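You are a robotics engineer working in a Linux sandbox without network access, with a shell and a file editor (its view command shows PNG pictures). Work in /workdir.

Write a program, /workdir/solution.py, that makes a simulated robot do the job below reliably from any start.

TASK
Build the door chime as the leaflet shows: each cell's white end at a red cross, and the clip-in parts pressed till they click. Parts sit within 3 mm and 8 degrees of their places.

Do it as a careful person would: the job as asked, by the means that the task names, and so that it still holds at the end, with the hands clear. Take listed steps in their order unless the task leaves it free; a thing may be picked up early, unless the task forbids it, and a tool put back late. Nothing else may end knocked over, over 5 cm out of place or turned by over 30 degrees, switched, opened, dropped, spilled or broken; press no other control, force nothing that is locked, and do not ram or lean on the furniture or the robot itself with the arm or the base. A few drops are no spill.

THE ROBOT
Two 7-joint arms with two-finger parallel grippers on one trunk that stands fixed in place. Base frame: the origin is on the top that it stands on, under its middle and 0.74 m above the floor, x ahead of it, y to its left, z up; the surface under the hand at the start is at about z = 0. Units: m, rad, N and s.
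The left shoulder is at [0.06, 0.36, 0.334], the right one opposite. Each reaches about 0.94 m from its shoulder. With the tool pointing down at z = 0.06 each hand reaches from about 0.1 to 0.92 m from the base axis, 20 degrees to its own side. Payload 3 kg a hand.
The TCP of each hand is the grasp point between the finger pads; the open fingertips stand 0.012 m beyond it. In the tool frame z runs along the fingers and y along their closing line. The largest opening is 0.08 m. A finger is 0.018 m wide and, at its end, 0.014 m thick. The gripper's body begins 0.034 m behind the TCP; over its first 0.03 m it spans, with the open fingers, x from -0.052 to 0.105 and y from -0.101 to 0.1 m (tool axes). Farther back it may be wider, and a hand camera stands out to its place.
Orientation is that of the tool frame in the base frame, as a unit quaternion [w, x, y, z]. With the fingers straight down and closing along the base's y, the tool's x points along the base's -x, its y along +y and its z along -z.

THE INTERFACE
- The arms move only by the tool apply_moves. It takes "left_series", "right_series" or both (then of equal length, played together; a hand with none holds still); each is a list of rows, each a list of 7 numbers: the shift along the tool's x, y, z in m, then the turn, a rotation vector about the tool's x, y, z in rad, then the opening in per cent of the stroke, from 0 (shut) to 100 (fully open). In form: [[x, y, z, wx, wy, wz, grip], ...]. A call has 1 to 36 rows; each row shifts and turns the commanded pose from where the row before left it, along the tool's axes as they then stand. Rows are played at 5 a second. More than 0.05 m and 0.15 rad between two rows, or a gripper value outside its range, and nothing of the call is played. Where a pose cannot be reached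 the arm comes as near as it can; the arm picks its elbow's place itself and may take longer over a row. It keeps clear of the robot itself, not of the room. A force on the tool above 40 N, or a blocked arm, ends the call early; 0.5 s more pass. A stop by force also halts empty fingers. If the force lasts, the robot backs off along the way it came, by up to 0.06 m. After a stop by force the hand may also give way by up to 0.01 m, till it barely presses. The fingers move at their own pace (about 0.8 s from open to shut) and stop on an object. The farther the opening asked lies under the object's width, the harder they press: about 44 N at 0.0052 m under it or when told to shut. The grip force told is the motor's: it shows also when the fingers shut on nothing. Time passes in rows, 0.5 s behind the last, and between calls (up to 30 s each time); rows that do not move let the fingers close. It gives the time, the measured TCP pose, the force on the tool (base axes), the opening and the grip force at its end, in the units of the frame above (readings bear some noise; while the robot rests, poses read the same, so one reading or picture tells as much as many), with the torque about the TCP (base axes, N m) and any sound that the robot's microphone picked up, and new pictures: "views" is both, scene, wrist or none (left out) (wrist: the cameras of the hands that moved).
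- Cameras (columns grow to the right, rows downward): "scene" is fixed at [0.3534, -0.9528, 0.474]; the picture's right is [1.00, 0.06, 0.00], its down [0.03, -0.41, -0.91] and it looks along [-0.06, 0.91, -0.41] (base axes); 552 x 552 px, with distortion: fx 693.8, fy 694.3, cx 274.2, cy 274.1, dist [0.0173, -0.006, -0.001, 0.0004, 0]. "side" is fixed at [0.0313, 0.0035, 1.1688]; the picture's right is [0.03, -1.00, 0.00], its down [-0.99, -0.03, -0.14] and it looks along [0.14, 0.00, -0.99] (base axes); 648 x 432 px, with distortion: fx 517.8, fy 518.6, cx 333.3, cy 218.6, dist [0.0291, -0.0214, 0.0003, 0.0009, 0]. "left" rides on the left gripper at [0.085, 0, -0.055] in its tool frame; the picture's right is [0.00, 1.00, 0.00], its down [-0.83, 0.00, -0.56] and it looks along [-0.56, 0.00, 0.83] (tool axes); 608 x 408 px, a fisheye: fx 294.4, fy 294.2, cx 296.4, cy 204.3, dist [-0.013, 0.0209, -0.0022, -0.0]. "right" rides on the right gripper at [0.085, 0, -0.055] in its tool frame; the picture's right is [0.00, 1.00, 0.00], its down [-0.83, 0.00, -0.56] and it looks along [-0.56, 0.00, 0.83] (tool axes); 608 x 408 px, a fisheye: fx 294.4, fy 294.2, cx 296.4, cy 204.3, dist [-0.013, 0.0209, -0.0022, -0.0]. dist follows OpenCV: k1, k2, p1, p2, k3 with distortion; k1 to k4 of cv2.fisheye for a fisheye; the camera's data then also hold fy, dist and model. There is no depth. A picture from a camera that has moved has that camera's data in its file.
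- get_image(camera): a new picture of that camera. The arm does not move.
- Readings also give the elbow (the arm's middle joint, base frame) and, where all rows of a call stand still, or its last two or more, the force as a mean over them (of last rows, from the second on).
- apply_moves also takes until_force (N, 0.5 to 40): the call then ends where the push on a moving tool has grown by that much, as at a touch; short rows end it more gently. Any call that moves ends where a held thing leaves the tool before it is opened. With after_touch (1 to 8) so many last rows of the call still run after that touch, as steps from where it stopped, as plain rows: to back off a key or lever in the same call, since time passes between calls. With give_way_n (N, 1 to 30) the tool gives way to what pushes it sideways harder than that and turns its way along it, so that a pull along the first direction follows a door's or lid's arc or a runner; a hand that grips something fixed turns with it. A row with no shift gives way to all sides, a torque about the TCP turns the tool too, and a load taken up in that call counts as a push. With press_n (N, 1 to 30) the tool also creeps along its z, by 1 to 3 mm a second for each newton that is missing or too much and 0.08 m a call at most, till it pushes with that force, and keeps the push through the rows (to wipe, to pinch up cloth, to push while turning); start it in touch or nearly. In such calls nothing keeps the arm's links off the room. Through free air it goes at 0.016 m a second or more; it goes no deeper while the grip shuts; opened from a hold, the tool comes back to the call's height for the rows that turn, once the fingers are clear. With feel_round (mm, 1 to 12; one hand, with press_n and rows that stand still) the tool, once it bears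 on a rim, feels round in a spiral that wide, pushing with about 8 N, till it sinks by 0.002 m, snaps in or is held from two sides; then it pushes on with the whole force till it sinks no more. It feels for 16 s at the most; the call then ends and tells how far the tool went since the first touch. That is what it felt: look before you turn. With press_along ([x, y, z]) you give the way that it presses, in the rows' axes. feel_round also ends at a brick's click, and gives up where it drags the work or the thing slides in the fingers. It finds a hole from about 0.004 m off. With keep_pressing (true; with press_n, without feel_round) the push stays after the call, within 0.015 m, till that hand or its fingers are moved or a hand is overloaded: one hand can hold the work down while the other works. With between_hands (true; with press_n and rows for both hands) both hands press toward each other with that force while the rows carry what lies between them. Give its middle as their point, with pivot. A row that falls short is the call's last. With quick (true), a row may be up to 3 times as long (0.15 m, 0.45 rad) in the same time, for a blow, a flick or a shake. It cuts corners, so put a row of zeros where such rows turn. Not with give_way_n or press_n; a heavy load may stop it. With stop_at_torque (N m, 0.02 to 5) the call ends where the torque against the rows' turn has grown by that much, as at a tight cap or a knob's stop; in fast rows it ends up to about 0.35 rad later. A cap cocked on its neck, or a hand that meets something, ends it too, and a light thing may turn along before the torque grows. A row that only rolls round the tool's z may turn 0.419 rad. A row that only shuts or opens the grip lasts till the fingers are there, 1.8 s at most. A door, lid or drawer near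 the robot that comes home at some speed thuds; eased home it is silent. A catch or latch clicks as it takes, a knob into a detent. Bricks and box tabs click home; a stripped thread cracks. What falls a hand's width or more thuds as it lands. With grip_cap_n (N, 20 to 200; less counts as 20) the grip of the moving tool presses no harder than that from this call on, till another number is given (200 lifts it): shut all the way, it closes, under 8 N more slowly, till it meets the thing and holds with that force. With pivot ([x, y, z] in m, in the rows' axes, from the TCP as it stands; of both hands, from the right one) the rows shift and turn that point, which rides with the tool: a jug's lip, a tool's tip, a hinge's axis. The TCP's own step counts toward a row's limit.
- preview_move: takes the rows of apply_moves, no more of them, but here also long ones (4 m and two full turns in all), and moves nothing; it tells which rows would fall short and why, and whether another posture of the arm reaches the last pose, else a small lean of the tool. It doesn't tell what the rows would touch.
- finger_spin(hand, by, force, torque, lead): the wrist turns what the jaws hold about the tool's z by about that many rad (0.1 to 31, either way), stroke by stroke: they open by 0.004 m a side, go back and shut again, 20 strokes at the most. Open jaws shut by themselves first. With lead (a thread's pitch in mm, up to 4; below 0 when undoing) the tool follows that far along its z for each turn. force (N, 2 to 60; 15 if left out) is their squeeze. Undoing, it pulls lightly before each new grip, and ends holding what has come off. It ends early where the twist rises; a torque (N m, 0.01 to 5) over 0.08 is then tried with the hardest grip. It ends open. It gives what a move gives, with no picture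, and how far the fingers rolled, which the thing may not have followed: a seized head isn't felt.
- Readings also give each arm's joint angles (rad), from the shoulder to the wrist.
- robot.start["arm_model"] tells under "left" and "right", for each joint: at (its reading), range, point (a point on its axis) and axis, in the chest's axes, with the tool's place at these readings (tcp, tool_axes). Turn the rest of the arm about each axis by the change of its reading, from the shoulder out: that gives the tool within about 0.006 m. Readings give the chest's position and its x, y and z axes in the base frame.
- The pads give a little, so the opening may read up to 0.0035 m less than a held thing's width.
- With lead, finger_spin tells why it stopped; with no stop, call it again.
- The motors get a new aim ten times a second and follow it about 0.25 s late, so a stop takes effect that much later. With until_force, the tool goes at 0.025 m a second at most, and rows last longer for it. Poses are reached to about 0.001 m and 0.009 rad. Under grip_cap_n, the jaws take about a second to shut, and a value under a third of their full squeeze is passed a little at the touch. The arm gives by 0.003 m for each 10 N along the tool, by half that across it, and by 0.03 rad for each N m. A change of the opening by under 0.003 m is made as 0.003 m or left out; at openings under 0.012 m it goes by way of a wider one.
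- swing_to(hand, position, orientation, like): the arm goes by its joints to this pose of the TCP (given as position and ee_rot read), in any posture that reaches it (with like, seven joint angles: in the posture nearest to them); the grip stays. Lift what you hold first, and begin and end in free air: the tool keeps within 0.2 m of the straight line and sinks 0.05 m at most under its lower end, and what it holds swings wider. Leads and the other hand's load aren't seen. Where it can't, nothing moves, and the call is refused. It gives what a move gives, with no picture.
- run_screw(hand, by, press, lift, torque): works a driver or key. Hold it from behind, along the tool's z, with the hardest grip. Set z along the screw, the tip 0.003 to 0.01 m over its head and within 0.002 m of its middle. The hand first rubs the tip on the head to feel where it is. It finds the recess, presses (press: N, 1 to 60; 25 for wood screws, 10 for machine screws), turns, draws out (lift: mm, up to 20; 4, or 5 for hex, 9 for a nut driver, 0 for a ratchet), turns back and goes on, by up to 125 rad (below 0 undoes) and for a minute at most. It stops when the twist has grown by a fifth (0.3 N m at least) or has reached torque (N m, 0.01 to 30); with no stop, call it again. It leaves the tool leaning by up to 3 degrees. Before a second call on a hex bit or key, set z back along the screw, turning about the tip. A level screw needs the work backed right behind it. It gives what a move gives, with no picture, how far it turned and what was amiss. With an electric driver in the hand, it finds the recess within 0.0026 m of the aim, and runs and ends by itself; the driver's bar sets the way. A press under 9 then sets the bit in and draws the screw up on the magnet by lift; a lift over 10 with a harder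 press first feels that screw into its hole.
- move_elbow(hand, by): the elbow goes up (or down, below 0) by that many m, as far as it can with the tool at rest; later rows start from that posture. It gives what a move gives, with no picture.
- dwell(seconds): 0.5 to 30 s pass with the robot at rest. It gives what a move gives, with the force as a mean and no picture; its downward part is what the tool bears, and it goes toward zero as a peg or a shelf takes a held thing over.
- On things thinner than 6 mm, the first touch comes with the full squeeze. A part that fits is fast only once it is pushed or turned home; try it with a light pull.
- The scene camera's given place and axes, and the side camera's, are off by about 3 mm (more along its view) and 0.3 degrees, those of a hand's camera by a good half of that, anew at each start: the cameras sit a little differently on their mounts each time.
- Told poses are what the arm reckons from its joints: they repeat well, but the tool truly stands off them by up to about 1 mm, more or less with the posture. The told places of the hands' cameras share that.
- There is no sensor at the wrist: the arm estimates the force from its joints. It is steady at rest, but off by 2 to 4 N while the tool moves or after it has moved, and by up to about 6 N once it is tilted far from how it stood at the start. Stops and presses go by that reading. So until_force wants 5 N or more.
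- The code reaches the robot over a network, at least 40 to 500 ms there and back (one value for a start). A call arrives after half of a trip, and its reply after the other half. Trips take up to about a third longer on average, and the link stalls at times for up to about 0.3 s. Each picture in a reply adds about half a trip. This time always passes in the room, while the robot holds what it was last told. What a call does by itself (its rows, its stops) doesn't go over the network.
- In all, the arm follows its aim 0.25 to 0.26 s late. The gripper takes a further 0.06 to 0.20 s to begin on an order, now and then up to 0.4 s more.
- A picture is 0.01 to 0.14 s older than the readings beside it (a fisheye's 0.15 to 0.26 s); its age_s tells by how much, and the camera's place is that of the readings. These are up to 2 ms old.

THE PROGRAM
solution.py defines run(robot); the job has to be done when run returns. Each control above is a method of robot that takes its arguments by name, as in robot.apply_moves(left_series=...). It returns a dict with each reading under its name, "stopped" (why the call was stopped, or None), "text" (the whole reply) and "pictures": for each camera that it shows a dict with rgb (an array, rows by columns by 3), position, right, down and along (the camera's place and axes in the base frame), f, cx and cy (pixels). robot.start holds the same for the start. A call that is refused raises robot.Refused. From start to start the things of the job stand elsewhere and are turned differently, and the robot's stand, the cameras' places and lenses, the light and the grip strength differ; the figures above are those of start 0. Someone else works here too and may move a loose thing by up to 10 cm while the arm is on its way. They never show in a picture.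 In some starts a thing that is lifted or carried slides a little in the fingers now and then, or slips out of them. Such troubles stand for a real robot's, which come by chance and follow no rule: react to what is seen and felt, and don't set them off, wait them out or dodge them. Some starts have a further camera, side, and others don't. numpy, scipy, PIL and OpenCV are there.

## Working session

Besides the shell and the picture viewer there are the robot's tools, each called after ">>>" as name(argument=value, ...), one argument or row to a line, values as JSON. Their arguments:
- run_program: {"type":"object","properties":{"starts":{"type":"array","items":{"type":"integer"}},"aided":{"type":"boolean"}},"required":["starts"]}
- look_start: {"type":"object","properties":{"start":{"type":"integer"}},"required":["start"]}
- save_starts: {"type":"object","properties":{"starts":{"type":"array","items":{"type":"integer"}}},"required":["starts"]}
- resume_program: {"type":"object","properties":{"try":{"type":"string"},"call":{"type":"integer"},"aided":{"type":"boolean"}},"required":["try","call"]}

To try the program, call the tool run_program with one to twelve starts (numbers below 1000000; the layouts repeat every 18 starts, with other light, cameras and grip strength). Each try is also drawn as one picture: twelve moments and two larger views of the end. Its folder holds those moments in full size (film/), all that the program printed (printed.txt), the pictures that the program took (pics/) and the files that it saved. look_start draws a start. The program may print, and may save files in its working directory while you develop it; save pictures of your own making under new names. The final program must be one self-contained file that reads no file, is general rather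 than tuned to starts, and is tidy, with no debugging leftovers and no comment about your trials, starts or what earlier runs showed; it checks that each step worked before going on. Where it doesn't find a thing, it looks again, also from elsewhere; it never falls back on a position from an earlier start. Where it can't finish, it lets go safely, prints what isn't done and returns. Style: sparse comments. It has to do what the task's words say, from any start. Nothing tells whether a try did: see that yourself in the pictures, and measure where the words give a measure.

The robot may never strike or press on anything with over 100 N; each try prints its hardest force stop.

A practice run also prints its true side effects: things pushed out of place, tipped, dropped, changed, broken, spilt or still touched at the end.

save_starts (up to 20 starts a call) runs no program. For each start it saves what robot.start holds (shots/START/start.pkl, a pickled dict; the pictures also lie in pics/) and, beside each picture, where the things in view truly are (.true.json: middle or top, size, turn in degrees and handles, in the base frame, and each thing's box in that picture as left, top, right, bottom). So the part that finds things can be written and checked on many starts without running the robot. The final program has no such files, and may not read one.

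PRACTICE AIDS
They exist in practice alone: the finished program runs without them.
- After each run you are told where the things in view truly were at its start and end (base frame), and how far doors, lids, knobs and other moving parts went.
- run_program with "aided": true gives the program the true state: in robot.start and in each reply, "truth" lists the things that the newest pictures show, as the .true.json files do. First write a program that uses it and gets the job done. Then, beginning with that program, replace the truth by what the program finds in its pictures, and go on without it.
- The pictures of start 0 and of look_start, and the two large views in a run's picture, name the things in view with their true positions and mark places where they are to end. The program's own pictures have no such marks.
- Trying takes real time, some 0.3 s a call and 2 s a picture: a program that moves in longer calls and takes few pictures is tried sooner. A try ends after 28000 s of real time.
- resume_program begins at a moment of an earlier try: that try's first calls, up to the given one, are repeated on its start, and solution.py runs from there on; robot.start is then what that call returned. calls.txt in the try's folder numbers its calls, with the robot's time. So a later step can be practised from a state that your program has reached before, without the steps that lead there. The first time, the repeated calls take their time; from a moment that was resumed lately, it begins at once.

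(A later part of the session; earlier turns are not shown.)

```bash
cd /workdir && export OMP_NUM_THREADS=1 && python - <<'EOF'
s=open('fake.py').read()
s=s.replace("""S.STEPS_ALL=list(S.STEPS); inst=S.Builder.install
        S.Builder.install=lambda b,kind,place: inst(b,kind,place) if [i for i,(k,p) in enumerate(S.STEPS) if p is place][0] in keep else None""","""left=S.Builder.steps_left
        S.Builder.steps_left=lambda b:[st for st in left(b) if [i for i,(k,p) in enumerate(S.STEPS) if p is st[1]][0] in keep]""")
s=s.replace("(2*k,8*k),(0,7),'wood')","(2*k,25*k),(0,9),'wood')")
s=s.replace("""        if low>.012:
            r.log('FALL'""","""        if low>.012 and p.kind in S.BARS and not hasattr(p,'fell2') and r.rng.random()<.7:
            p.fell2=True; mode=r.rng.integers(3); r.log('BARFALL',mode); p.state='loose'
            if mode<2: p.pose=p.kind.resting(S.EY,yaw+r.rng.normal(0,.05),c+[r.rng.choice([-.013,.013]),r.rng.normal(0,.004),0],.015); return
            spot=r.free_spot(c,.25,p); p.pose=p.kind.resting(S.EZ,yaw+r.rng.normal(0,.5),spot); p.floor=0; return
        if low>.012:
            r.log('FALL'""")
s=s.replace("S.RACK_FLOOR*(p.kind in S.BARS and up[2]>.5))","S.RACK_FLOOR*(p.kind in S.BARS and up[2]>.5 and low>.003))")
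open('fake.py','w').write(s)
EOF
ONLY="[8,9,10,11,12,13]" timeout 570 ./fk.sh /tmp/a.txt "4 b 0" "1 b 1" "16 b 2" "2 b 3"; cat /tmp/a.txt | cut -c1-220
```

```text
[1 b 1] the left arm stopped: the held thing left the tool; trying again
[1 b 1] the left arm stopped: the held thing left the tool; trying again
[1 b 1] the long tone bar is not home; trying again
[1 b 1] the fingers met something on their way to the long tone bar; trying again
[1 b 1] The door chime is built.
[1 b 1] RESULT 1 b 1 seated 6 clock 842 real 101 {'preview': 2, 'again': 4, 'COLLISION': 3, 'JOINT LIMIT': 2, 'FALL': 3, '[v': 83}
[4 b 0] the left arm stopped: the held thing left the tool; trying again
[4 b 0] the long tone bar is not where it was; trying again
[4 b 0] the left arm stopped: the held thing left the tool; trying again
[4 b 0] the short tone bar is not where it was; trying again
[4 b 0] the short tone bar is not where it was; trying again
[4 b 0] the short tone bar is not where it was; trying again
[4 b 0] the short tone bar is not where it was; trying again
[4 b 0] the short tone bar is not where it was; trying again
[4 b 0] no short tone bar is to be seen; trying again
[4 b 0] the short tone bar is not where it was; trying again
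[4 b 0] no hand gets at the fallen short tone bar; trying again
[4 b 0] Stopped, as no hand gets at the fallen short tone bar. Not fitted: short tone bar.
[4 b 0] RESULT 4 b 0 seated 5 clock 767 real 155 {'preview': 5, 'again': 11, 'FALL': 2, '[v': 121}
[16 b 2] the right arm stopped: the held thing left the tool; trying again
[16 b 2] the left arm stopped: the held thing left the tool; trying again
[16 b 2] the long tone bar is not home; trying again
[16 b 2] no way to bring the long tone bar to its place; trying again
[16 b 2] no way to bring the long tone bar to its place; trying again
[16 b 2] no way to bring the long tone bar to its place; trying again
[16 b 2] no way to bring the long tone bar to its place; trying again
[16 b 2] no way to bring the long tone bar to its place; trying again
[16 b 2] no way to bring the long tone bar to its place; trying again
[16 b 2] no way to bring the long tone bar to its place; trying again
[16 b 2] Stopped, as no way to bring the long tone bar to its place. Not fitted: long tone bar.
[16 b 2] RESULT 16 b 2 seated 5 clock 718 real 142 {'no way': 8, 'preview': 4, 'again': 10, 'FALL': 3, '[v': 75}
[2 b 3] the left arm stopped: the held thing left the tool; trying again
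[2 b 3] the left arm stopped: the held thing left the tool; trying again
[2 b 3] the short tone bar is not where it was; trying again
[2 b 3] The door chime is built.
[2 b 3] RESULT 2 b 3 seated 6 clock 802 real 111 {'preview': 5, 'again': 3, 'FALL': 2, '[v': 86}
```

```bash
cd /workdir && wc -l src/*.py && cat lg.sh && W=170 ./lg.sh /tmp/fk/4b0/log.txt | tail -80
```

```text
   133 src/a_geom.py
   123 src/b_models.py
   239 src/c_view.py
   114 src/c_wfind.py
   159 src/c_xchart.py
    83 src/d_arm.py
   119 src/e_room.py
   277 src/f_move.py
   104 src/g_grips.py
   193 src/h_bench.py
    84 src/i_plan.py
   529 src/j_work.py
  2157 total
#!/bin/bash
sed -e 's/stop: stopped in row \([0-9]*\) ([a-z]* hand): the force on the tool changed[^|]*|/touch r\1/' -e 's/ heard: None |//' -e 's/ real [0-9]* cpu [0-9]*//' "$1" | awk '/\[v[0-9]+\]/{v=$2" "substr($3,1,1); next} {print $0 (v?"   "v:""); v=""}' | cut -c1-${W:-175}
 458.9    stop: force | F [0.0, 0.0, 0.0] z 56.0 w 0.0
 458.9 push 15 [-0.0 -0.0 -0.3 mm | 0.0 -0.0 -0.0 deg] False
 461.7 plate [-0.0 -0.1 0.2 mm | 0.0 -0.0 0.0 deg] 0.928   [v056] l
 461.7       FAKE touch long tone bar
 465.4    stop: force | F [0.0, 0.0, 0.0] z 56.0 w 0.0
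 465.4 push 15 [0.0 -0.0 -0.3 mm | 0.0 -0.0 0.0 deg] False
 469.0 locate [-0.3 -1.2 0.0 mm | 0.0 0.0 0.0 deg] 0.998   [v057] l
 469.0 move short tone bar left (499.8 304.7 19.0 mm) (0 0 1) -> (395.0 19.8 18.0 mm) (0 0 1) True
 475.2 locate [0.2 0.5 0.0 mm | 0.0 0.0 0.0 deg] 0.998   [v058] l
 479.4 at part [-0.0 -0.0 0.0 mm | 0.0 0.0 -0.0 deg]
 479.4       FAKE grasp short tone bar pad 0.45
 481.0 width -0.00177
 481.0       FAKE FALL short tone bar 0.0435
 482.2    stop: the held thing left the tool | heard: thud | F [0.0, 0.0, 0.0] z 73.5 w 0.0
 482.2 PRINT the left arm stopped: the held thing left the tool; trying again
 486.4 fallen 0.451 True <0.489> (598.8 437.4 25.0 mm) 2.24e-14   [v059] l
 492.3 fallen 0.843 True <0 0> (1011.1 -51.7 25.0 mm) 0   [v061] l
 492.3 PRINT the short tone bar is not where it was; trying again
 497.0 fallen 0.843 True <0> (1014.1 -54.7 25.0 mm) 0   [v062] l
 500.6 fallen 0.651 True <0.674> (616.8 441.1 25.0 mm) 0   [v063] l
 512.2 fallen 0.777 True <0 0> (1006.1 -9.2 25.0 mm) 3.48e-14   [v065] l
 512.2 PRINT the short tone bar is not where it was; trying again
 517.5 fallen 0.812 True <0> (1021.7 -41.8 25.0 mm) 0   [v066] l
 521.1 fallen 0.687 True <0.715> (591.9 480.3 25.0 mm) -1.12e-14   [v067] l
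 528.4 fallen 0.991 False <0 0> (995.2 35.3 25.0 mm) 6.71e-14   [v069] l
 528.4 PRINT the short tone bar is not where it was; trying again
 533.6 fallen 0.991 False <0> (997.0 42.7 25.0 mm) 2.98e-14   [v070] l
 537.2 fallen 0.648 True <0.674> (604.5 468.0 25.0 mm) -1.24e-14   [v071] l
 540.2 fallen 0.745 True <0.769> (601.2 473.8 25.0 mm) 0   [v072] l
 543.1 fallen 0.759 True <0.78> (592.9 473.9 25.0 mm) -6.21e-15   [v073] l
 550.2 fallen 0.994 False <0 0> (128.6 488.3 25.0 mm) 1.86e-14   [v075] l
 550.2 PRINT the short tone bar is not where it was; trying again
 555.3 fallen 0.838 True <0> (1013.8 -50.9 25.0 mm) 0   [v076] l
 558.9 fallen 0.696 True <0.715> (617.8 443.8 25.0 mm) 0   [v077] l
 563.1 fallen 0.753 True <0.776> (603.3 450.3 25.0 mm) 9.94e-15   [v078] l
 566.1 fallen 0.769 True <0.79> (591.1 469.7 25.0 mm) 0   [v079] l
 569.4 fallen 0.778 True <0.797> (590.1 455.6 25.0 mm) 0   [v080] l
 579.9 fallen 0.118 True <0> (860.2 -662.7 25.0 mm) -1.99e-14   [v081] r
 584.7 fallen 0.283 False <0.164> (371.5 -89.6 25.0 mm) -2.48e-15   [v082] r
 587.8 fallen 0.321 True <0.181> (272.3 41.9 25.0 mm) -7.45e-15   [v083] r
 598.3 fallen 0.253 True <0.0146> (425.4 -34.3 25.0 mm) 1.37e-14   [v084] l
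 602.6 fallen 0.167 True <0.0136> (311.1 127.6 25.0 mm) -2.48e-15   [v085] l
 606.1 fallen 0.431 False <0> (915.1 356.8 25.0 mm) -6.34e-14   [v086] l
 609.1 fallen 0.816 True <0.862> (554.5 511.8 25.0 mm) 3.73e-15   [v087] l
 616.4 fallen 0.856 False <0 0> (10.7 503.4 25.0 mm) 0   [v089] l
 616.4 PRINT the short tone bar is not where it was; trying again
 621.0 fallen 0.988 False <0> (103.6 506.7 25.0 mm) -8.7e-15   [v090] l
 624.5 fallen 0.646 False <0> (929.1 336.3 25.0 mm) -1.74e-14   [v091] l
 628.7 fallen 0.928 False <0> (233.6 506.7 25.0 mm) 9.94e-15   [v092] l
 631.9 fallen 0.853 True <0.783> (598.9 471.4 25.0 mm) 8.7e-15   [v093] l
 635.0 fallen 0.773 True <0.795> (594.3 461.4 25.0 mm) 0   [v094] l
 645.2 fallen 0.117 True <0> (860.2 -662.7 25.0 mm) -1.99e-14   [v095] r
 650.0 fallen 0.289 False <0.165> (371.9 -88.1 25.0 mm) -1.24e-15   [v096] r
 653.1 fallen 0.318 True <0.179> (272.4 42.4 25.0 mm) -7.45e-15   [v097] r
 663.7 fallen 0.253 True <0.0144> (425.9 -34.1 25.0 mm) 6.21e-15   [v098] l
 668.7 fallen 0.166 True <0.0126> (311.1 127.7 25.0 mm) -1.24e-15   [v099] l
 672.7 fallen 0.43 False <0> (915.1 356.8 25.0 mm) -6.34e-14   [v100] l
 675.9 fallen 0.816 True <0.792> (603.2 456.1 25.0 mm) 4.97e-15   [v101] l
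 680.6 fallen 0.421 True <0> (-219.8 463.5 25.0 mm) -9.94e-15   [v102] l
 684.0 fallen 0.738 True <0.644> (588.0 463.5 25.0 mm) -2.48e-14   [v103] l
 688.2 fallen 0.759 True <0.783> (608.6 467.4 25.0 mm) -1.49e-14   [v104] l
 693.5 fallen 0.0782 True <0.0263> (273.1 9.6 25.0 mm) 4.97e-15   [v105] l
 701.9 fallen 0.435 True <0.44> (470.0 -223.6 25.0 mm) 1.12e-14   [v106] r
 706.9 fallen 0.676 False <0.106> (450.2 57.9 25.0 mm) 0   [v107] r
 711.3 fallen 0.569 True <0> (316.8 -511.1 25.0 mm) -8.7e-15   [v108] r
 714.5 fallen 0.565 True <0> (526.8 -511.1 25.0 mm) -7.45e-15   [v109] r
 717.4 fallen 0.403 True <0> (1065.1 -515.5 25.0 mm) 0   [v110] r
 717.4     ! search raised no short tone bar is to be seen
 717.4 PRINT no short tone bar is to be seen; trying again
 722.8 fallen 0.289 True <0> (410.0 -236.6 25.0 mm) 0   [v111] r
 726.7 fallen 0.326 False <0.366> (256.5 69.4 25.0 mm) 0   [v112] r
 730.2 fallen 0.675 True <0.519> (268.5 -5.2 25.0 mm) 0   [v113] r
 737.1 fallen 0.284 True <0.0186 0.571> (293.6 -4.6 102.5 mm) 6.6   [v115] r
 737.1 PRINT the short tone bar is not where it was; trying again
 742.9 fallen 0.231 False <0.0451> (338.3 -112.9 25.0 mm) -7.45e-15   [v116] r
 748.4 fallen 0.237 False <0.19> (253.4 57.1 25.0 mm) 6.21e-15   [v117] r
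 751.7 fallen 0.551 True <0.636> (470.4 -248.3 25.0 mm) 4.97e-15   [v118] r
 758.3 fallen 0.468 True <0.348 0.506> (472.6 -247.4 19.6 mm) -0.299   [v120] r
 758.3 PRINT no hand gets at the fallen short tone bar; trying again
 758.3 PRINT Stopped, as no hand gets at the fallen short tone bar. Not fitted: short tone bar.
```

```bash
cd /workdir && cat src/j_work.py
```

```text
# ---------------------------------------------------------------- looking about

CLOSE = ((0.16, 0), (0.2, 25), (0.2, -20), (0.22, 50), (0.28, 0), (0.3, 30), (0.3, 55), (0.3, -20), (0.42, 20))
WIDE = ((0.3, 25), (0.3, 0), (0.3, 55), (0.42, 20), (0.45, 0), (0.4, -10))
ACROSS = (((0.22, 0), (0.28, 0), (0.24, -20)), ((0.22, 50), (0.3, 55), (0.24, 35)))
OVERVIEW = ((0.57, 0.47, 0.46, 10), (0.28, 0.47, 0.41, 34), (0.28, 0.15, 0.41, 34), (0.57, 0.15, 0.46, 10))
NEARLY_STILL = (3 * MM, 3 * MM, 0.5 * MM, FIXED, FIXED, 0.02)


def aimed(point, distance, lean, yaw):
    """The tool's pose at which its camera looks at a point from that distance."""
    axes = yawed(yaw, rot(lean * DEG * EY) @ DOWN)
    return frame(point - axes @ (CAMERA[:3, 3] + distance * CAMERA[:3, 2]), axes)


def heading(tool):
    return np.arctan2(-tool[0, 1], tool[1, 1])


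def levelled(kind, pose, like):
    """The pose, lying as flat and as high as the other one."""
    up = up_axis(like)
    axes = Rotation.align_vectors([like[:3, :3] @ up], [pose[:3, :3] @ up])[0].as_matrix() @ pose[:3, :3]
    return frame(np.r_[apply(pose, kind.centre)[:2], apply(like, kind.centre)[2]] - axes @ kind.centre, axes)


class Scout(Bench):
    """Takes the cameras about and keeps the bench up to date."""

    def park(self, arm):
        if not arm.parked():
            arm.swing_clear(self.room(arm), [arm.parking])

    def allows(self, arm, tool):
        """Whether the robot would let the tool go to a pose close to its body, and above it."""
        self.park(self.other(arm))
        return all("no clear posture" not in arm.preview([shifted(tool, height * EZ)]) for height in (0, RISE))

    def go(self, arm, goal, rise=0.0):
        self.park(self.other(arm))
        return arm.travel(self.room(arm), goal, rise)

    def look(self, point, stances=CLOSE, unlike=(), arms=None, facing=None):
        """A view of a point from one of the stances (distance, lean), from another side than the given views.

        facing: the heading along which, or against which, the camera had best look."""
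        hand = hand_boxes(0.08)
        for (distance, lean), arm in itertools.product(stances, arms or self.arms_for(point)):
            room, away = self.room(arm, planning=True), point - arm.chain.base[:3, 3]
            handy = np.arctan2(away[1], away[0]) if arm.parked() else heading(arm.pose)
            handy = handy if facing is None else facing + np.pi * round((handy - facing) / np.pi)
            for turn in np.radians([0, 30, -30, 60, -60, 90, -90, 135, -135, 180]):
                tool = aimed(point, distance, lean, handy + turn)
                if (all(gap(tool, view.tool)[1] > 1.0 for view in unlike) and room.tool_gaps(tool[None], hand)[0] > 0.02
                        and entries(room, tool, 0.0, hand, easy=True)):
                    arm.opening = 0.08
                    return self.go(arm, tool)
        raise Trouble("no camera can be brought there")

    def overview(self, arm, shift):
        """Views of this arm's half of the table from high up."""
        views, side = [], np.sign(arm.chain.base[1, 3])
        for x, y, distance, lean in OVERVIEW:
            with contextlib.suppress(Trouble):
                views.append(self.go(arm, aimed(np.array([x, side * y, 0]) + shift, distance, lean, 0)))
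        return views

    def survey(self):
        for arm in self.arms:
            arm.draw_back()
        taken = {arm: [] for arm in self.arms[::-1]}
        for shift in ((0, 0, 0), (-0.04, 0.12, 0), (-0.04, -0.12, 0)):
            for arm in taken:
                taken[arm] += self.overview(arm, shift)
            views = sum(taken.values(), [])
            self.plate, self.leaflet = (find_plate(views), find_leaflet(views)) if views else (None, None)
            if self.plate is not None and self.leaflet is not None:
                break
        else:
            raise Trouble("the back plate or the leaflet is not to be seen")
        for arm in self.arms:
            self.tune(arm)
            for view in taken[arm]:
                view.mount = arm.mount
        leaflet = find_leaflet(views)
        self.leaflet = self.leaflet if leaflet is None else leaflet
        self.chart_table(views)

    def tune(self, arm):
        """Finds how the camera really sits on this hand."""
        views = []
        for _ in range(3):
            with contextlib.suppress(Trouble):
                views.append(self.look(self.plate[:3, 3], ((0.2, 0), (0.24, 15), (0.28, 0), (0.3, 30)), views, [arm]))
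        if len(views) > 1:
            arm.mount, self.plate = calibrate(views, self.plate, self.scene()[1:])

    def follow_plate(self, view, far=False):
        """The plate lies loose on its mat, so it is measured anew, with the parts that sit in it."""
        riders = [(kind.shape, seat) for kind, seat in self.seated if kind not in BARS]
        others = self.scene()[1 + len(riders):]
        for attempt in range(2 + far):
            pose = self.plate if attempt < 2 else find_moved_plate(view, self.plate)
            sigma, reaches = (ON_TABLE, (24, 12, 6, 3, 2)) if attempt else (NEARLY_STILL, (5, 3, 2))
            for _ in range(4):
                last, (pose, quality) = pose, fit([view], PLATE, pose, others, sigma, reaches, riders=riders)
                if gap(last, pose)[0] < MM:
                    break
            note('plate', step_between(self.plate, pose), quality)
            if quality > 0.4:
                self.plate = frame((*pose[:2, 3], PLATE_TOP), yawed(np.arctan2(pose[1, 0], pose[0, 0])))
                return
        raise Trouble("the back plate is not where it was")

    def look_again(self, place):
        """Takes in what has changed round a place where something went wrong."""
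        view = self.look(place * [1, 1, 0], WIDE)
        if np.linalg.norm((place - self.plate[:3, 3])[:2]) < 0.13:
            self.follow_plate(view, far=True)
        self.notice([view], anything=True)

    def search(self, kind, near):
        """Looks for a part: round where it was last seen, then at unknown small things, then all over the table."""
        ring = [near + 0.13 * np.array([np.cos(angle), np.sin(angle), 0]) for angle in YAWS[::4]]
        looks = [(near, WIDE), (near, CLOSE)] + [(place, WIDE) for place in ring]
        looks += [(boxes.centres[0] * [1, 1, 0], CLOSE) for boxes in self.clutter if boxes.halves.max() < 0.06 and self.clearances(boxes.centres)[0] > 0]
        looks += [(self.plate[:3, 3] + (x, y, 0), WIDE) for y in (0, 0.28, 0.52, -0.28, -0.52) for x in (-0.13, 0.08, 0.3)]
        views = []
        for place, stances in looks:
            with contextlib.suppress(Trouble):
                views.append(self.look(place, stances, views[-1:] if stances is CLOSE else ()))
                self.notice(views[-1:])
                if kind in BARS:
                    self.notice_fallen_bar(views[-1], kind, place)
            if kind not in self.missing():
                return
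        raise Trouble(f"no {kind.name} is to be seen")

    def locate(self, view, part):
        """Measures a part that lies about where it was seen last; tells whether it is there."""
        kind = part.kind
        if part.on_edge:
            chart = Chart(part.pose @ inverse(under_top(kind)), 0.125, 0.25 * MM)
            quality, top = find_bar([view], kind, chart, np.arange(-3, 3.1, 0.25), self.scene(part), np.abs(chart.offsets[..., 1]) < 0.016)
            pose, found = top @ under_top(kind), quality > 0.3
        else:
            pose, quality = fit([view], kind.shape, part.pose, self.scene(part), part.sigma, (8, 4, 2))
            found = quality > 0.5
        note('locate', step_between(part.pose, pose), quality)
        if found:
            part.pose = pose
        return found

    def inspect_bar(self, part):
        """Measures a bar: in one view if it stands as it stood, else in two views across it. Tells whether it is there."""
        if part.on_edge and part.sigma is ON_TABLE and self.locate(self.look(part.centre, CLOSE[1:]), part):
            return True
        facing = np.arctan2(part.pose[0, 0], -part.pose[1, 0])
        views = [self.look(part.centre, stances + CLOSE, facing=facing) for stances in ACROSS]
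        found = find_fallen_bar(views, part.kind, part.centre, self.scene(part))
        if found:
            part.pose, part.sigma = found
        return found is not None

    def inspect(self, part):
        """Makes sure how a part lies, or forgets it."""
        views, place = [], part.centre
        if part.kind in BARS:
            part.checked = part.checked or self.inspect_bar(part)
        while len(views) < 3 and not part.checked and part in self.loose and part.kind not in BARS:
            views.append(self.look(place, CLOSE, views))
            self.notice(views[-1:])
            sighting = self.recognise(views, part.kind.paint, place, part) if part in self.loose else None
            note('inspect', part.kind.name, sighting and (sighting.kind.name, up_axis(sighting.pose), sighting.quality, sighting.match, sighting.lead, sighting.sigma is ASKEW))
            if sighting:
                part.kind, part.pose, part.sigma = sighting.kind, sighting.pose, sighting.sigma
                part.checked = len(views) == 3 or (sighting.lead > 0.04 and len(views) > (sighting.sigma is ASKEW))
        if part.checked:
            self.clutter = [boxes for boxes in self.clutter if boxes.distances(part.centre[None]).min() > 0]
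        else:
            self.loose = [other for other in self.loose if other is not part]
            self.last_seen[part.kind] = place
            self.refuted.append(place)
            raise Trouble(f"the {part.kind.name} is not where it was")


# ---------------------------------------------------------------- the work

IN_FINGERS = (2 * MM, 0.5 * MM, FIXED, FIXED, FIXED, 0.004)
PUSHES = (15, 26, 37, 40)
NEARLY_HOME, ON_RIM = 2.5 * MM, 4.5 * MM
RETRIES = np.array([(0, 0, 0), (0, 0, 0), (0, -0.7, 0), (0, 0.7, 0), (-1.4, 0, 0), (1.4, 0, 0)]) * MM


class Builder(Scout):
    """Picks, puts and presses."""

    def pick(self, arm, part, grip, exactly=False):
        arm.opening, planned = grip.opening, part.pose
        self.last_aim = (arm, planned @ grip.pose)
        view = self.go(arm, planned @ grip.pose, RISE)
        part.checked = False
        if not self.locate(view, part) or np.dot(gap(planned, part.pose), (1, 0.04)) > 8 * MM:
            raise Trouble(f"the {part.kind.name} is not where it was")
        goal = part.pose @ grip.pose
        arm.lower(goal)
        note('at part', step_between(goal, arm.pose))
        if gap(arm.pose, goal)[0] > 2.5 * MM:
            raise Trouble(f"the fingers met something on their way to the {part.kind.name}")
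        arm.opening = 0.0
        view = arm.glide([arm.pose], look=exactly and part.kind not in BARS)
        note('width', arm.width - grip.width)
        if not max(grip.width - 4 * MM, 0.5 * MM) < arm.width < grip.width + 1.5 * MM:
            arm.rise(RISE, grip.opening)
            raise Trouble(f"the fingers did not get the {part.kind.name}")
        self.loose.remove(part)
        arm.held, part.jammed = part, False
        part.in_hand = part.shown = inverse(squared(part.kind, inverse(part.pose) @ arm.pose, grip.across))
        if view:
            self.check_hold(part, view, 2 * MM)
        arm.rise(RISE)

    def check_hold(self, part, view, play):
        """Makes sure that the held part shows between the pads where it showed last."""
        pose, quality = fit([view], part.kind.shape, view.tool @ part.in_hand, self.scene(part), IN_FINGERS, (8, 4, 2), view.tool[:3, :3])
        last, part.shown = part.shown, inverse(view.tool) @ pose
        note('hold', step_between(last, part.shown), quality)
        if quality < 0.45 - 0.1 * part.setbacks or gap(last, part.shown)[0] > play + 0.5 * MM * part.setbacks:
            raise Trouble(f"the {part.kind.name} has slid in the fingers")

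    def let_go(self, arm, opening, look=False):
        part, arm.held = arm.held, None
        part.pose = arm.pose @ part.in_hand
        self.loose.append(part)
        return arm.rise(RISE, opening, look)

    def carry(self, arm, pose):
        """Brings the held part over a pose, and gives the view there."""
        self.last_aim = (arm, pose @ inverse(arm.held.in_hand))
        return self.go(arm, self.last_aim[1], RISE)

    def put(self, arm, pose, opening):
        part = arm.held
        self.carry(arm, pose)
        goal = pose @ inverse(part.in_hand)
        arm.lower(goal)
        note('put', step_between(goal, arm.pose))
        as_planned = arm.pose[2, 3] - goal[2, 3] < 3 * MM
        if arm.pose[2, 3] - goal[2, 3] > 12 * MM or (part.on_edge and not as_planned):
            raise Trouble(f"the {part.kind.name} met something on its way down")
        self.let_go(arm, opening)
        part.pose, part.sigma, part.checked = levelled(part.kind, part.pose, pose), ON_TABLE, as_planned

    def hand_over(self, part, place):
        """One hand lifts a fallen bar by its edges, and the other takes it by its faces; gives the move that is left."""
        planner, kind = Planner(self, part), part.kind
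        options = [(move, grip) for move in planner.seatings(place) for grip in edge_grips(kind, part.pose)
                   if planner.reaches(self.other(move.arm), part.pose @ grip.pose, grip.opening, 0.5 * MM)]
        if not options:
            raise Trouble(f"no hand gets at the fallen {kind.name}")
        move, grip = options[(part.setbacks - 1) % len(options)]
        giver, taker = self.other(move.arm), move.arm
        side = np.sign(giver.chain.base[1, 3])
        self.pick(giver, part, grip)
        self.go(giver, frame((0.36, 0, 0.28), rot(-side * 50 * DEG * EX) @ DOWN))
        hold = frame((0.035, 0, kind.centre[2] - kind.seat_height))
        tool = giver.pose @ frame(apply(part.in_hand, kind.centre), np.c_[-EX, side * EZ, side * EY]) @ hold
        taker.opening = 0.03
        taker.travel(self.room(taker), tool @ frame(-0.08 * EZ))
        taker.play(line(taker.pose, tool, 0.005), until_force=10)
        note('taker', step_between(tool, taker.pose))
        if gap(taker.pose, tool)[0] < 2.5 * MM:
            taker.opening = 0.0
            taker.play([taker.pose])
        note('taker', taker.width, giver.width)
        if not 0.5 * MM < taker.width < 5 * MM:
            taker.leave(0.03)
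            raise Trouble(f"the {kind.name} did not pass from hand to hand")
        giver.held, taker.held = None, part
        part.in_hand, part.sigma = inverse(frame(kind.centre, move.grip.pose[:3, :3]) @ hold), ASKEW
        giver.leave(0.05)
        return move

    def push(self, arm, kind, home, forces, limit):
        """Pushes down ever harder till the part clicks, is down, or proves to stand higher than the limit.

        home: the tool's pose once all is in. Tells how far above that the tool is."""
        arm.clicked = False
        for force in forces:
            depth = force / 2500
            arm.lower(shifted(home, -depth * EZ), force, depth + 7 * MM if force < PUSHES[-1] else 0.0)
            height = arm.pose[2, 3] - home[2, 3]
            note('push', force, step_between(home, arm.pose), arm.clicked)
            if arm.clicked or not (-3 if kind.clips else 1.2) * MM < height < limit:
                break
        return 0.0 if arm.clicked else height

    def insert(self, arm, move):
        """Takes the held part down into its seat; tells how far above home it is then."""
        part, kind = arm.held, arm.held.kind
        view = self.carry(arm, shifted(move.pose, kind.let_go * EZ))
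        for offset in RETRIES:
            if kind not in BARS:
                self.check_hold(part, view, MM)
            self.follow_plate(view)
            home = self.plate @ move.seat @ inverse(part.in_hand) @ frame(offset)
            if kind.let_go:
                arm.lower(shifted(home, kind.let_go * EZ), 7, 6 * MM)
                note('bar down', step_between(home, arm.pose))
                height = arm.pose[2, 3] - home[2, 3]
            else:
                height = self.push(arm, kind, home, PUSHES[:1 if move.seat[2, 2] < 0.999 else 3], NEARLY_HOME)
            if height < max(ON_RIM, kind.let_go + 3 * MM):
                return height
            view = arm.rise(0.02, look=True)
        raise Trouble(f"the {kind.name} does not go into its place")

    def reach_in(self, tools):
        """Brings shut fingers over one of the tool poses, which are in the plate's frame; gives the arm, and that pose in the room."""
        hand = hand_boxes(0.0)
        for arm in self.arms_for(self.plate[:3, 3]):
            room = self.room(arm, planning=True)
            for tool in sorted(tools, key=lambda tool: gap(arm.pose, self.plate @ tool)[1]):
                near = shifted(self.plate @ tool, 3 * MM * EZ)
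                if room.tool_gaps(near[None], hand)[0] > 0.5 * MM and entries(room, near, 0.03, hand):
                    arm.opening = 0.0
                    self.follow_plate(self.go(arm, near, 0.03))
                    return arm, self.plate @ tool
        raise Trouble("no hand gets at the part in the plate")

    def press(self, kind, spot):
        """Presses on a part's top with shut fingers; tells how far above home it is then."""
        arm, tool = self.reach_in([spot @ frame((kind.top + FINGERTIP) * EZ, yawed(yaw, DOWN)) for yaw in YAWS[::3]])
        height = self.push(arm, kind, tool, PUSHES[:3 + kind.clips], ON_RIM + MM * kind.clips)
        arm.rise(0.03)
        return height

    def nudge(self, kind, seat, side):
        """Pushes one end of a bar, which lies on its stop, back to where it belongs."""
        beyond = (side * (kind.body[0] + 0.024), 0, kind.top - 5 * MM + FINGERTIP)
        arm, tool = self.reach_in([seat @ frame(beyond, yawed(yaw, DOWN)) for yaw in (0, np.pi)])
        arm.lower(tool)
        start = arm.pose
        arm.play(line(start, shifted(tool, -0.0147 * side * (self.plate @ seat)[:3, 0]), 0.002), until_force=7)
        note('nudge', side, step_between(tool, start), step_between(tool, arm.pose))
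        arm.glide(line(arm.pose, start))
        arm.rise(0.03)

    def press_home(self, kind, seat):
        """Presses a part, or a bar at both mounts; tells how far from home it is at worst."""
        if kind not in BARS:
            return self.press(kind, seat)
        for _ in range(3):
            heights = {side: self.press(kind, seat @ frame(side * 0.047 * EX)) for side in (1, -1)}
            if max(heights.values()) < NEARLY_HOME:
                break
            self.nudge(kind, seat, max(heights, key=heights.get))
        return max(heights.values(), key=abs)

    def settle(self, part, place, home=False):
        """Counts a part that stands in its seat as fitted, once it is pressed home."""
        seat = min((place @ twin for twin in part.kind.twins), key=lambda seat: gap(self.plate @ seat, part.pose)[1])
        self.loose.remove(part)
        self.seated.append((part.kind, seat))
        height = 0.0
        try:
            height = 0.0 if home else self.press_home(part.kind, seat)
            if abs(height) > NEARLY_HOME:
                raise Trouble(f"the {part.kind.name} is not home")
        except Trouble:
            self.seated.pop()
            self.loose.append(part)
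            part.pose, part.sigma = self.plate @ seat, ASKEW
            part.checked = part.kind in BARS and height > -NEARLY_HOME and part.setbacks < 3
            part.jammed = height > NEARLY_HOME and not part.checked
            raise

    def in_seat(self, part, place):
        pose, play = self.plate @ place, (15 if part.kind in BARS else 3) * MM
        offset = (part.centre - apply(pose, part.kind.centre)) * [1, 1, 0.5]
        return np.linalg.norm(offset) < play and turn_between(part.kind, pose, part.pose) < 8 * DEG

    def set_down(self, arm):
        """Puts what the hand holds on the table; if that can't be done well, as gently as it can."""
        part, opening = arm.held, min(arm.width + 0.012, 0.08)
        now = arm.pose @ part.in_hand
        places = Planner(self, part).puts(arm, arm.pose, inverse(part.in_hand), opening, up_axis(now))
        back = [part.pose @ frame(aside * MM * EY) for aside in ((0, 1.5, -1.5, 3, -3) if part.on_edge else (0,))]
        for pose in itertools.chain(back * (part.sigma is ON_TABLE), itertools.islice(places, 0, 30, 12)):
            with contextlib.suppress(Trouble):
                return self.put(arm, pose, opening)
            if not self.still_holds(arm):
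                return None
            arm.back_off(self.room(arm), RISE)
        spot = self.spots(self.room(arm), now[:3, 3])[0]
        with contextlib.suppress(Trouble):
            low = arm.boxes()[1].carried(arm.pose[None]).lowest().min()
            self.go(arm, shifted(arm.pose, (spot - now[:3, 3]) * [1, 1, 0] + (3 * MM - low) * EZ), RISE)
        arm.lower(shifted(arm.pose, -arm.boxes()[1].carried(arm.pose[None]).lowest().min() * EZ))
        return self.let_go(arm, opening)

    def still_holds(self, arm):
        if arm.held and arm.width < (0.1 if arm.held.kind in BARS else 5) * MM:
            self.last_seen[arm.held.kind], arm.held = arm.pose[:3, 3] * [1, 1, 0], None
        return arm.held is not None

    def free_hands(self):
        """After a trouble: gets each hand off whatever it touches, and empties it."""
        for arm in self.arms:
            if not arm.parked() or arm.held:
                arm.play([arm.pose])
                self.still_holds(arm)
                if arm.pose[2, 3] < 0.09:
                    arm.rise(RISE)
                if self.still_holds(arm):
                    part = arm.held
                    self.set_down(arm)
                    part.checked = False

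    def make_room(self, part, place):
        """Takes another part that lies close to that place out of the way."""
        for other in sorted(self.loose, key=lambda other: other.distance(place)):
            if other is not part and other.kind not in BARS and other.distance(place) < 0.1:
                self.inspect(other)
                planner = Planner(self, other)
                planner.spots = [spot for spot in planner.spots if np.linalg.norm(spot - place) > 0.16]
                move = planner.aside()
                if move:
                    self.pick(move.arm, other, move.grip)
                    return self.put(move.arm, move.pose, move.grip.opening)
        raise Trouble(f"no way to bring the {part.kind.name} to its place")

    def choose(self, kind, place):
        """The handiest part of that kind, or one that may have been taken for another; failing that, it searches."""
        def candidates():
            return [part for part in self.loose if part.kind is kind or (part.kind.paint == kind.paint and not part.checked)]
        if not candidates() or (kind in self.missing() and kind in self.last_seen):
            try:
                self.search(kind, self.last_seen.setdefault(kind, self.plate[:3, 3]))
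            finally:
                del self.last_seen[kind]
        return min(candidates(), key=lambda part: (
            part.kind is not kind, not self.in_seat(part, place), part.setbacks // 3, not part.checked,
            min(arm.strain(part.centre) + 0.3 * arm.parked() for arm in self.arms)))

    def plan(self, part, place, shunned):
        """The part's next move; where there is none, room is made for one."""
        for avoided, easy in [(shunned, True), (shunned, False), ((), False)][:2 + bool(shunned)]:
            planner = Planner(self, part, avoided, easy)
            move = planner.toward(place)
            if move:
                return move
        return self.make_room(part, part.centre if planner.last_moves else (self.plate @ place)[:3, 3])

    def advance(self, kind, place, shunned):
        """Makes one move toward a step of the leaflet; tells whether the step is done."""
        part = self.choose(kind, place)
        part.setbacks += 1
        self.inspect(part)
        if part.kind is not kind:
            return False
        if self.in_seat(part, place) and not part.jammed:
            self.settle(part, place)
            return True
        if kind is LONG_BAR and any(other.kind is SHORT_BAR and other.distance(part.centre) < (0.04 if part.on_edge else 0.07) for other in self.loose):
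            self.install(*STEPS[-1])  # The leaflet leaves the order of the bars free.
            return False
        if kind in BARS and not part.on_edge:
            move = self.hand_over(part, place)
        else:
            move = self.plan(part, place, shunned)
            if move is None:
                return False
            note('move', kind.name, move.arm.side, part.centre, up_axis(part.pose), '->', move.pose[:3, 3], up_axis(move.pose), move.seat is not None)
            self.pick(move.arm, part, move.grip, exactly=move.seat is not None)
        if move.seat is None:
            self.put(move.arm, move.pose, move.grip.opening)
        else:
            height = self.insert(move.arm, move)
            view = self.let_go(move.arm, move.grip.width + 4 * MM, look=kind is CELL)
            if view and not (self.locate(view, part) and self.in_seat(part, place)):
                raise Trouble("the cell does not lie as it should")
            self.settle(part, place, move.arm.clicked if kind.clips else abs(height) < 1.2 * MM)
        part.setbacks -= 1
        return move.seat is not None

    def install(self, kind, place):
        shunned, troubles, self.refuted = [], 0, []
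        for _ in range(24):
            self.last_aim = None
            try:
                if self.advance(kind, place, shunned):
                    return
            except Trouble as trouble:
                print(f"{trouble}; trying again")
                troubles += 1
                if troubles > 8:
                    raise
                shunned += [self.last_aim] if self.last_aim else []
                with contextlib.suppress(Trouble):
                    self.free_hands()
                    if self.last_aim and kind not in self.missing():
                        self.look_again(self.last_aim[1][:3, 3])
        raise Trouble(f"the {kind.name} does not get to its place")

    def steps_left(self):
        return [(kind, place) for kind, place in STEPS if all(gap(place, seat)[0] > MM for _, seat in self.seated)]

    def withdraw(self):
        with contextlib.suppress(Trouble):
            self.free_hands()
        for arm in self.arms:
            with contextlib.suppress(Trouble):
                self.park(arm)


def run(robot):
    builder = Builder(robot)
    try:
        builder.survey()
        while builder.steps_left():
            builder.install(*builder.steps_left()[0])
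        print("The door chime is built.")
    except Trouble as trouble:
        left = ", ".join(kind.name for kind, _ in builder.steps_left())
        print(f"Stopped, as {trouble}. Not fitted: {left}.")
    builder.withdraw()
```

```bash
cd /workdir && cat src/c_xchart.py
```

```text
# ---------------------------------------------------------------- the table from above

# The mix of red, green and blue in which a bar's top edge stands out from wood.
GLINTS = {SHORT_BAR: (-0.47, 0, 1), LONG_BAR: (0.5, 0.5, -1.8)}


def gather(views, images, points, scene=()):
    """What each view's image has at a grid of points, and whether the view shows them."""
    values, shown = [], []
    for view, image in zip(views, images):
        near = np.linalg.norm(points - view.pose[:3, 3], axis=-1) < 0.72
        pixels = np.full(near.shape + (2,), -9, np.float32)
        pixels[near] = view.project(points[near])
        values.append(cv2.remap(image.astype(np.float32), pixels, None, cv2.INTER_LINEAR))
        shown.append(cv2.remap(view.expected(list(scene)), pixels, None, cv2.INTER_NEAREST) != UNKNOWN)
    return np.array(values), np.array(shown)


def averaged(values, shown):
    return (np.sum(values * shown, 0) / np.maximum(shown.sum(0), 1)).astype(np.float32)


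def bare(views, points, scene=()):
    """Whether some view sees the table's wood at the points, and whether any view shows them."""
    wood, shown = gather(views, [view.wood for view in views], points, scene)
    return np.any((wood > 0.5) & shown, 0), shown.any(0)


class Chart:
    """A square in the x-y plane of a pose, in cells of that size."""

    def __init__(self, pose, half, cell):
        self.pose, self.cell, self.middle = pose, cell, round(half / cell)
        cells = np.indices(2 * [2 * self.middle + 1]).transpose(1, 2, 0)
        self.offsets, self.points = (cells - self.middle) * cell, self.places(cells)

    def places(self, cells, yaw=0.0):
        return apply(self.pose, (cells - self.middle) * self.cell @ yawed(yaw).T[:2])

    def morph(self, mask, operation, width):
        disc = cv2.getStructuringElement(cv2.MORPH_ELLIPSE, 2 * [round(width / self.cell / 2) * 2 + 1])
        return cv2.morphologyEx(mask.astype(np.uint8), operation, disc) > 0

    def over(self, values, x, y):
        """For each cell, the mean over a rectangle (mm) beside it."""
        spans = np.array([x, y]) * MM / self.cell
        size = np.round(np.ptp(spans, axis=1) / 2 - 0.01).astype(int) * 2 + 1
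        return np.roll(cv2.blur(values, size[::-1].tolist()), -np.round(spans.mean(1)).astype(int), (0, 1))

    def search(self, layers, score, yaws):
        """The best score of a pattern in the layers, and the pose at which it gets it."""
        found = []
        for yaw in np.radians(yaws):
            turn = cv2.getRotationMatrix2D((self.middle, self.middle), -yaw / DEG, 1)
            scores = score(*(cv2.warpAffine(layer.astype(np.float32), turn, layer.shape) for layer in layers))
            cell = np.array(np.unravel_index(scores.argmax(), scores.shape))
            found.append((scores.max(), frame(self.places(cell, yaw), self.pose[:3, :3] @ yawed(yaw))))
        return max(found, key=lambda option: option[0])


def table_chart(height=0.0):
    return Chart(frame((0.35, 0, height)), 0.9, 2 * MM)


def find_plate(views):
    """Finds the mat's green border, then the plate on it; its pockets tell which way round it lies."""
    chart = table_chart()

    def border(mat):
        return sum(chart.over(mat, about(140), about(6, 99 * side)) + chart.over(mat, about(10, 131 * side), about(105)) for side in (1, -1))
    green = averaged(*gather(views, [view.paints == MAT for view in views], chart.points))
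    score, pose = chart.search([green], border, np.arange(0, 180, 3))
    views = sorted(views, key=lambda view: np.linalg.norm(view.pose[:3, 3] - pose[:3, 3]))[:4]
    fits = [fit(views, PLATE, pose @ frame(PLATE_TOP * EZ, yawed(turn)), [], ON_TABLE, (8, 4, 2)) for turn in (0, np.pi)]
    pose, quality = max(fits, key=lambda option: option[1])
    return pose if score > 1.4 and quality > 0.35 else None


def find_moved_plate(view, pose):
    """The pose near the given one at which the plate's outline holds the most white, with the least white round it."""
    chart = Chart(pose, 0.28, 2 * MM)

    def outline(white):
        return 1.6 * chart.over(white, about(120), about(92)) - chart.over(white, about(134), about(103))
    return chart.search([averaged(*gather([view], [view.paints == WHITE], chart.points))], outline, np.arange(-60, 61, 3))[1]


def find_leaflet(views):
    """Finds the leaflet's foot: a wide patch without wood that is pale along its front."""
    chart = table_chart()
    wood, _ = bare(views, chart.points)
    pale = averaged(*gather(views, [view.paints == WHITE for view in views], chart.points))

    def foot(wood, pale):
        sides = sum(chart.over(wood, about(9, 219 * side), (1, 30)) - chart.over(wood, about(9, 201 * side), (1, 30)) for side in (1, -1))
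        return chart.over(pale - wood, about(209), (1, 15)) + chart.over(wood, about(209), (-15, -1)) + sides / 4
    score, pose = chart.search([wood, pale], foot, np.arange(-120, -60))
    return pose if score > 1.3 else None


def find_clutter(chart, strange):
    """A box around each patch of strange cells, somewhat higher than it is wide."""
    boxes = []
    count, labels = cv2.connectedComponents(chart.morph(strange, cv2.MORPH_OPEN, 0.016).astype(np.uint8))
    for label in range(1, count):
        middle, size, angle = cv2.minAreaRect(chart.points[labels == label][:, :2].astype(np.float32))
        half = np.array(size) / 2 + 4 * MM
        boxes.append(Boxes.around([((*-half, 0), (*half, min(3 * half.min(), 0.15)))], frame((*middle, 0), yawed(angle * DEG))))
    return boxes


def under_top(kind, flat=False):
    """A bar's pose in the frame of its top, which is an edge or, if it lies flat, a face."""
    return frame(axes=rot(flat * np.pi / 2 * EX)) @ frame(-kind.centre - kind.body * (EY if flat else EZ))


def find_bar(views, kind, chart, yaws, scene, allowed=True, flat=False):
    """Finds the top of a bar in the chart's plane; gives how much of its length shows, and its pose."""
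    glints, shown = gather(views, [view.image @ GLINTS[kind] for view in views], chart.points, scene)
    half, contrast = (12, 50) if flat else (1, 20)
    flank = half + 2 + 3 * chart.cell / MM

    def strip(glint, known):
        beside = np.maximum(*(chart.over(glint, about(0.5), about(1, flank * side)) for side in (1, -1)))
        ridge = np.tanh(np.maximum(chart.over(glint, about(0.5), about(half)) - beside, 0) / contrast) - 0.25
        return chart.over(ridge * (chart.over(known, about(1), about(flank + 1)) > 0.99), about(kind.body[0] / MM), about(0.5)) / 0.75
    return chart.search([averaged(glints, shown), shown.any(0) & allowed], strip, yaws)


def crossed(views, tops):
    """The top of a bar from what the views make of it: where their planes of sight cross."""
    origins, tops = np.array([view.pose[:3, 3] for view in views]), np.array(tops)
    normals = unit(np.cross(tops[:, :3, 0], tops[:, :3, 3] - origins))
    ends = tops[:, :3, 3].mean(0) + np.outer((-0.08, 0.08), tops[:, :3, 0].mean(0))
    ends += (np.sum(normals * origins, 1) - ends @ normals.T) @ normals @ np.linalg.inv(normals.T @ normals + 0.003 * np.eye(3))
    along = unit(ends[1] - ends[0])
    across = unit(np.cross(EZ, along))
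    return frame(ends.mean(0), np.c_[along, across, np.cross(along, across)])


def find_fallen_bar(views, kind, near, scene):
    """The pose of a bar that lies near a place in any way, and how that pose may vary; None if there is no bar."""
    chart = Chart(frame((*near[:2], 0.025)), 0.22, 1.5 * MM)
    score, top, flat = max(((*find_bar([view], kind, chart, np.arange(0, 180, 2), scene, flat=flat), flat)
                            for view in views for flat in (False, True)), key=lambda option: option[0])
    for reach, step in ((12, 0.75), (1.5, 0.25)):
        chart = Chart(top, 0.135, 0.5 * MM)
        near = np.abs(chart.offsets[..., 1]) < (3 * reach + 13 * flat + 8) * MM
        scores, tops = zip(*(find_bar([view], kind, chart, np.arange(-reach, reach + 0.1, step), scene, near, flat) for view in views))
        top = crossed(views, tops)
    note('fallen', score, flat, scores, top[:3, 3], top[2, 0] / DEG)
    if max(scores) < 0.44 or min(scores) < 0.15:
        return None
    pose, sigma = top @ under_top(kind, flat), ASKEW
    if flat and top[2, 3] + abs(top[2, 0]) * kind.body[0] < 8 * MM:
        pose, sigma = kind.resting(EY, np.arctan2(top[1, 0], top[0, 0]), top[:3, 3]), ON_TABLE
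    return (fit(views, kind.shape, pose, scene, sigma, (12, 8, 5, 3, 2))[0] if flat else pose), sigma
```

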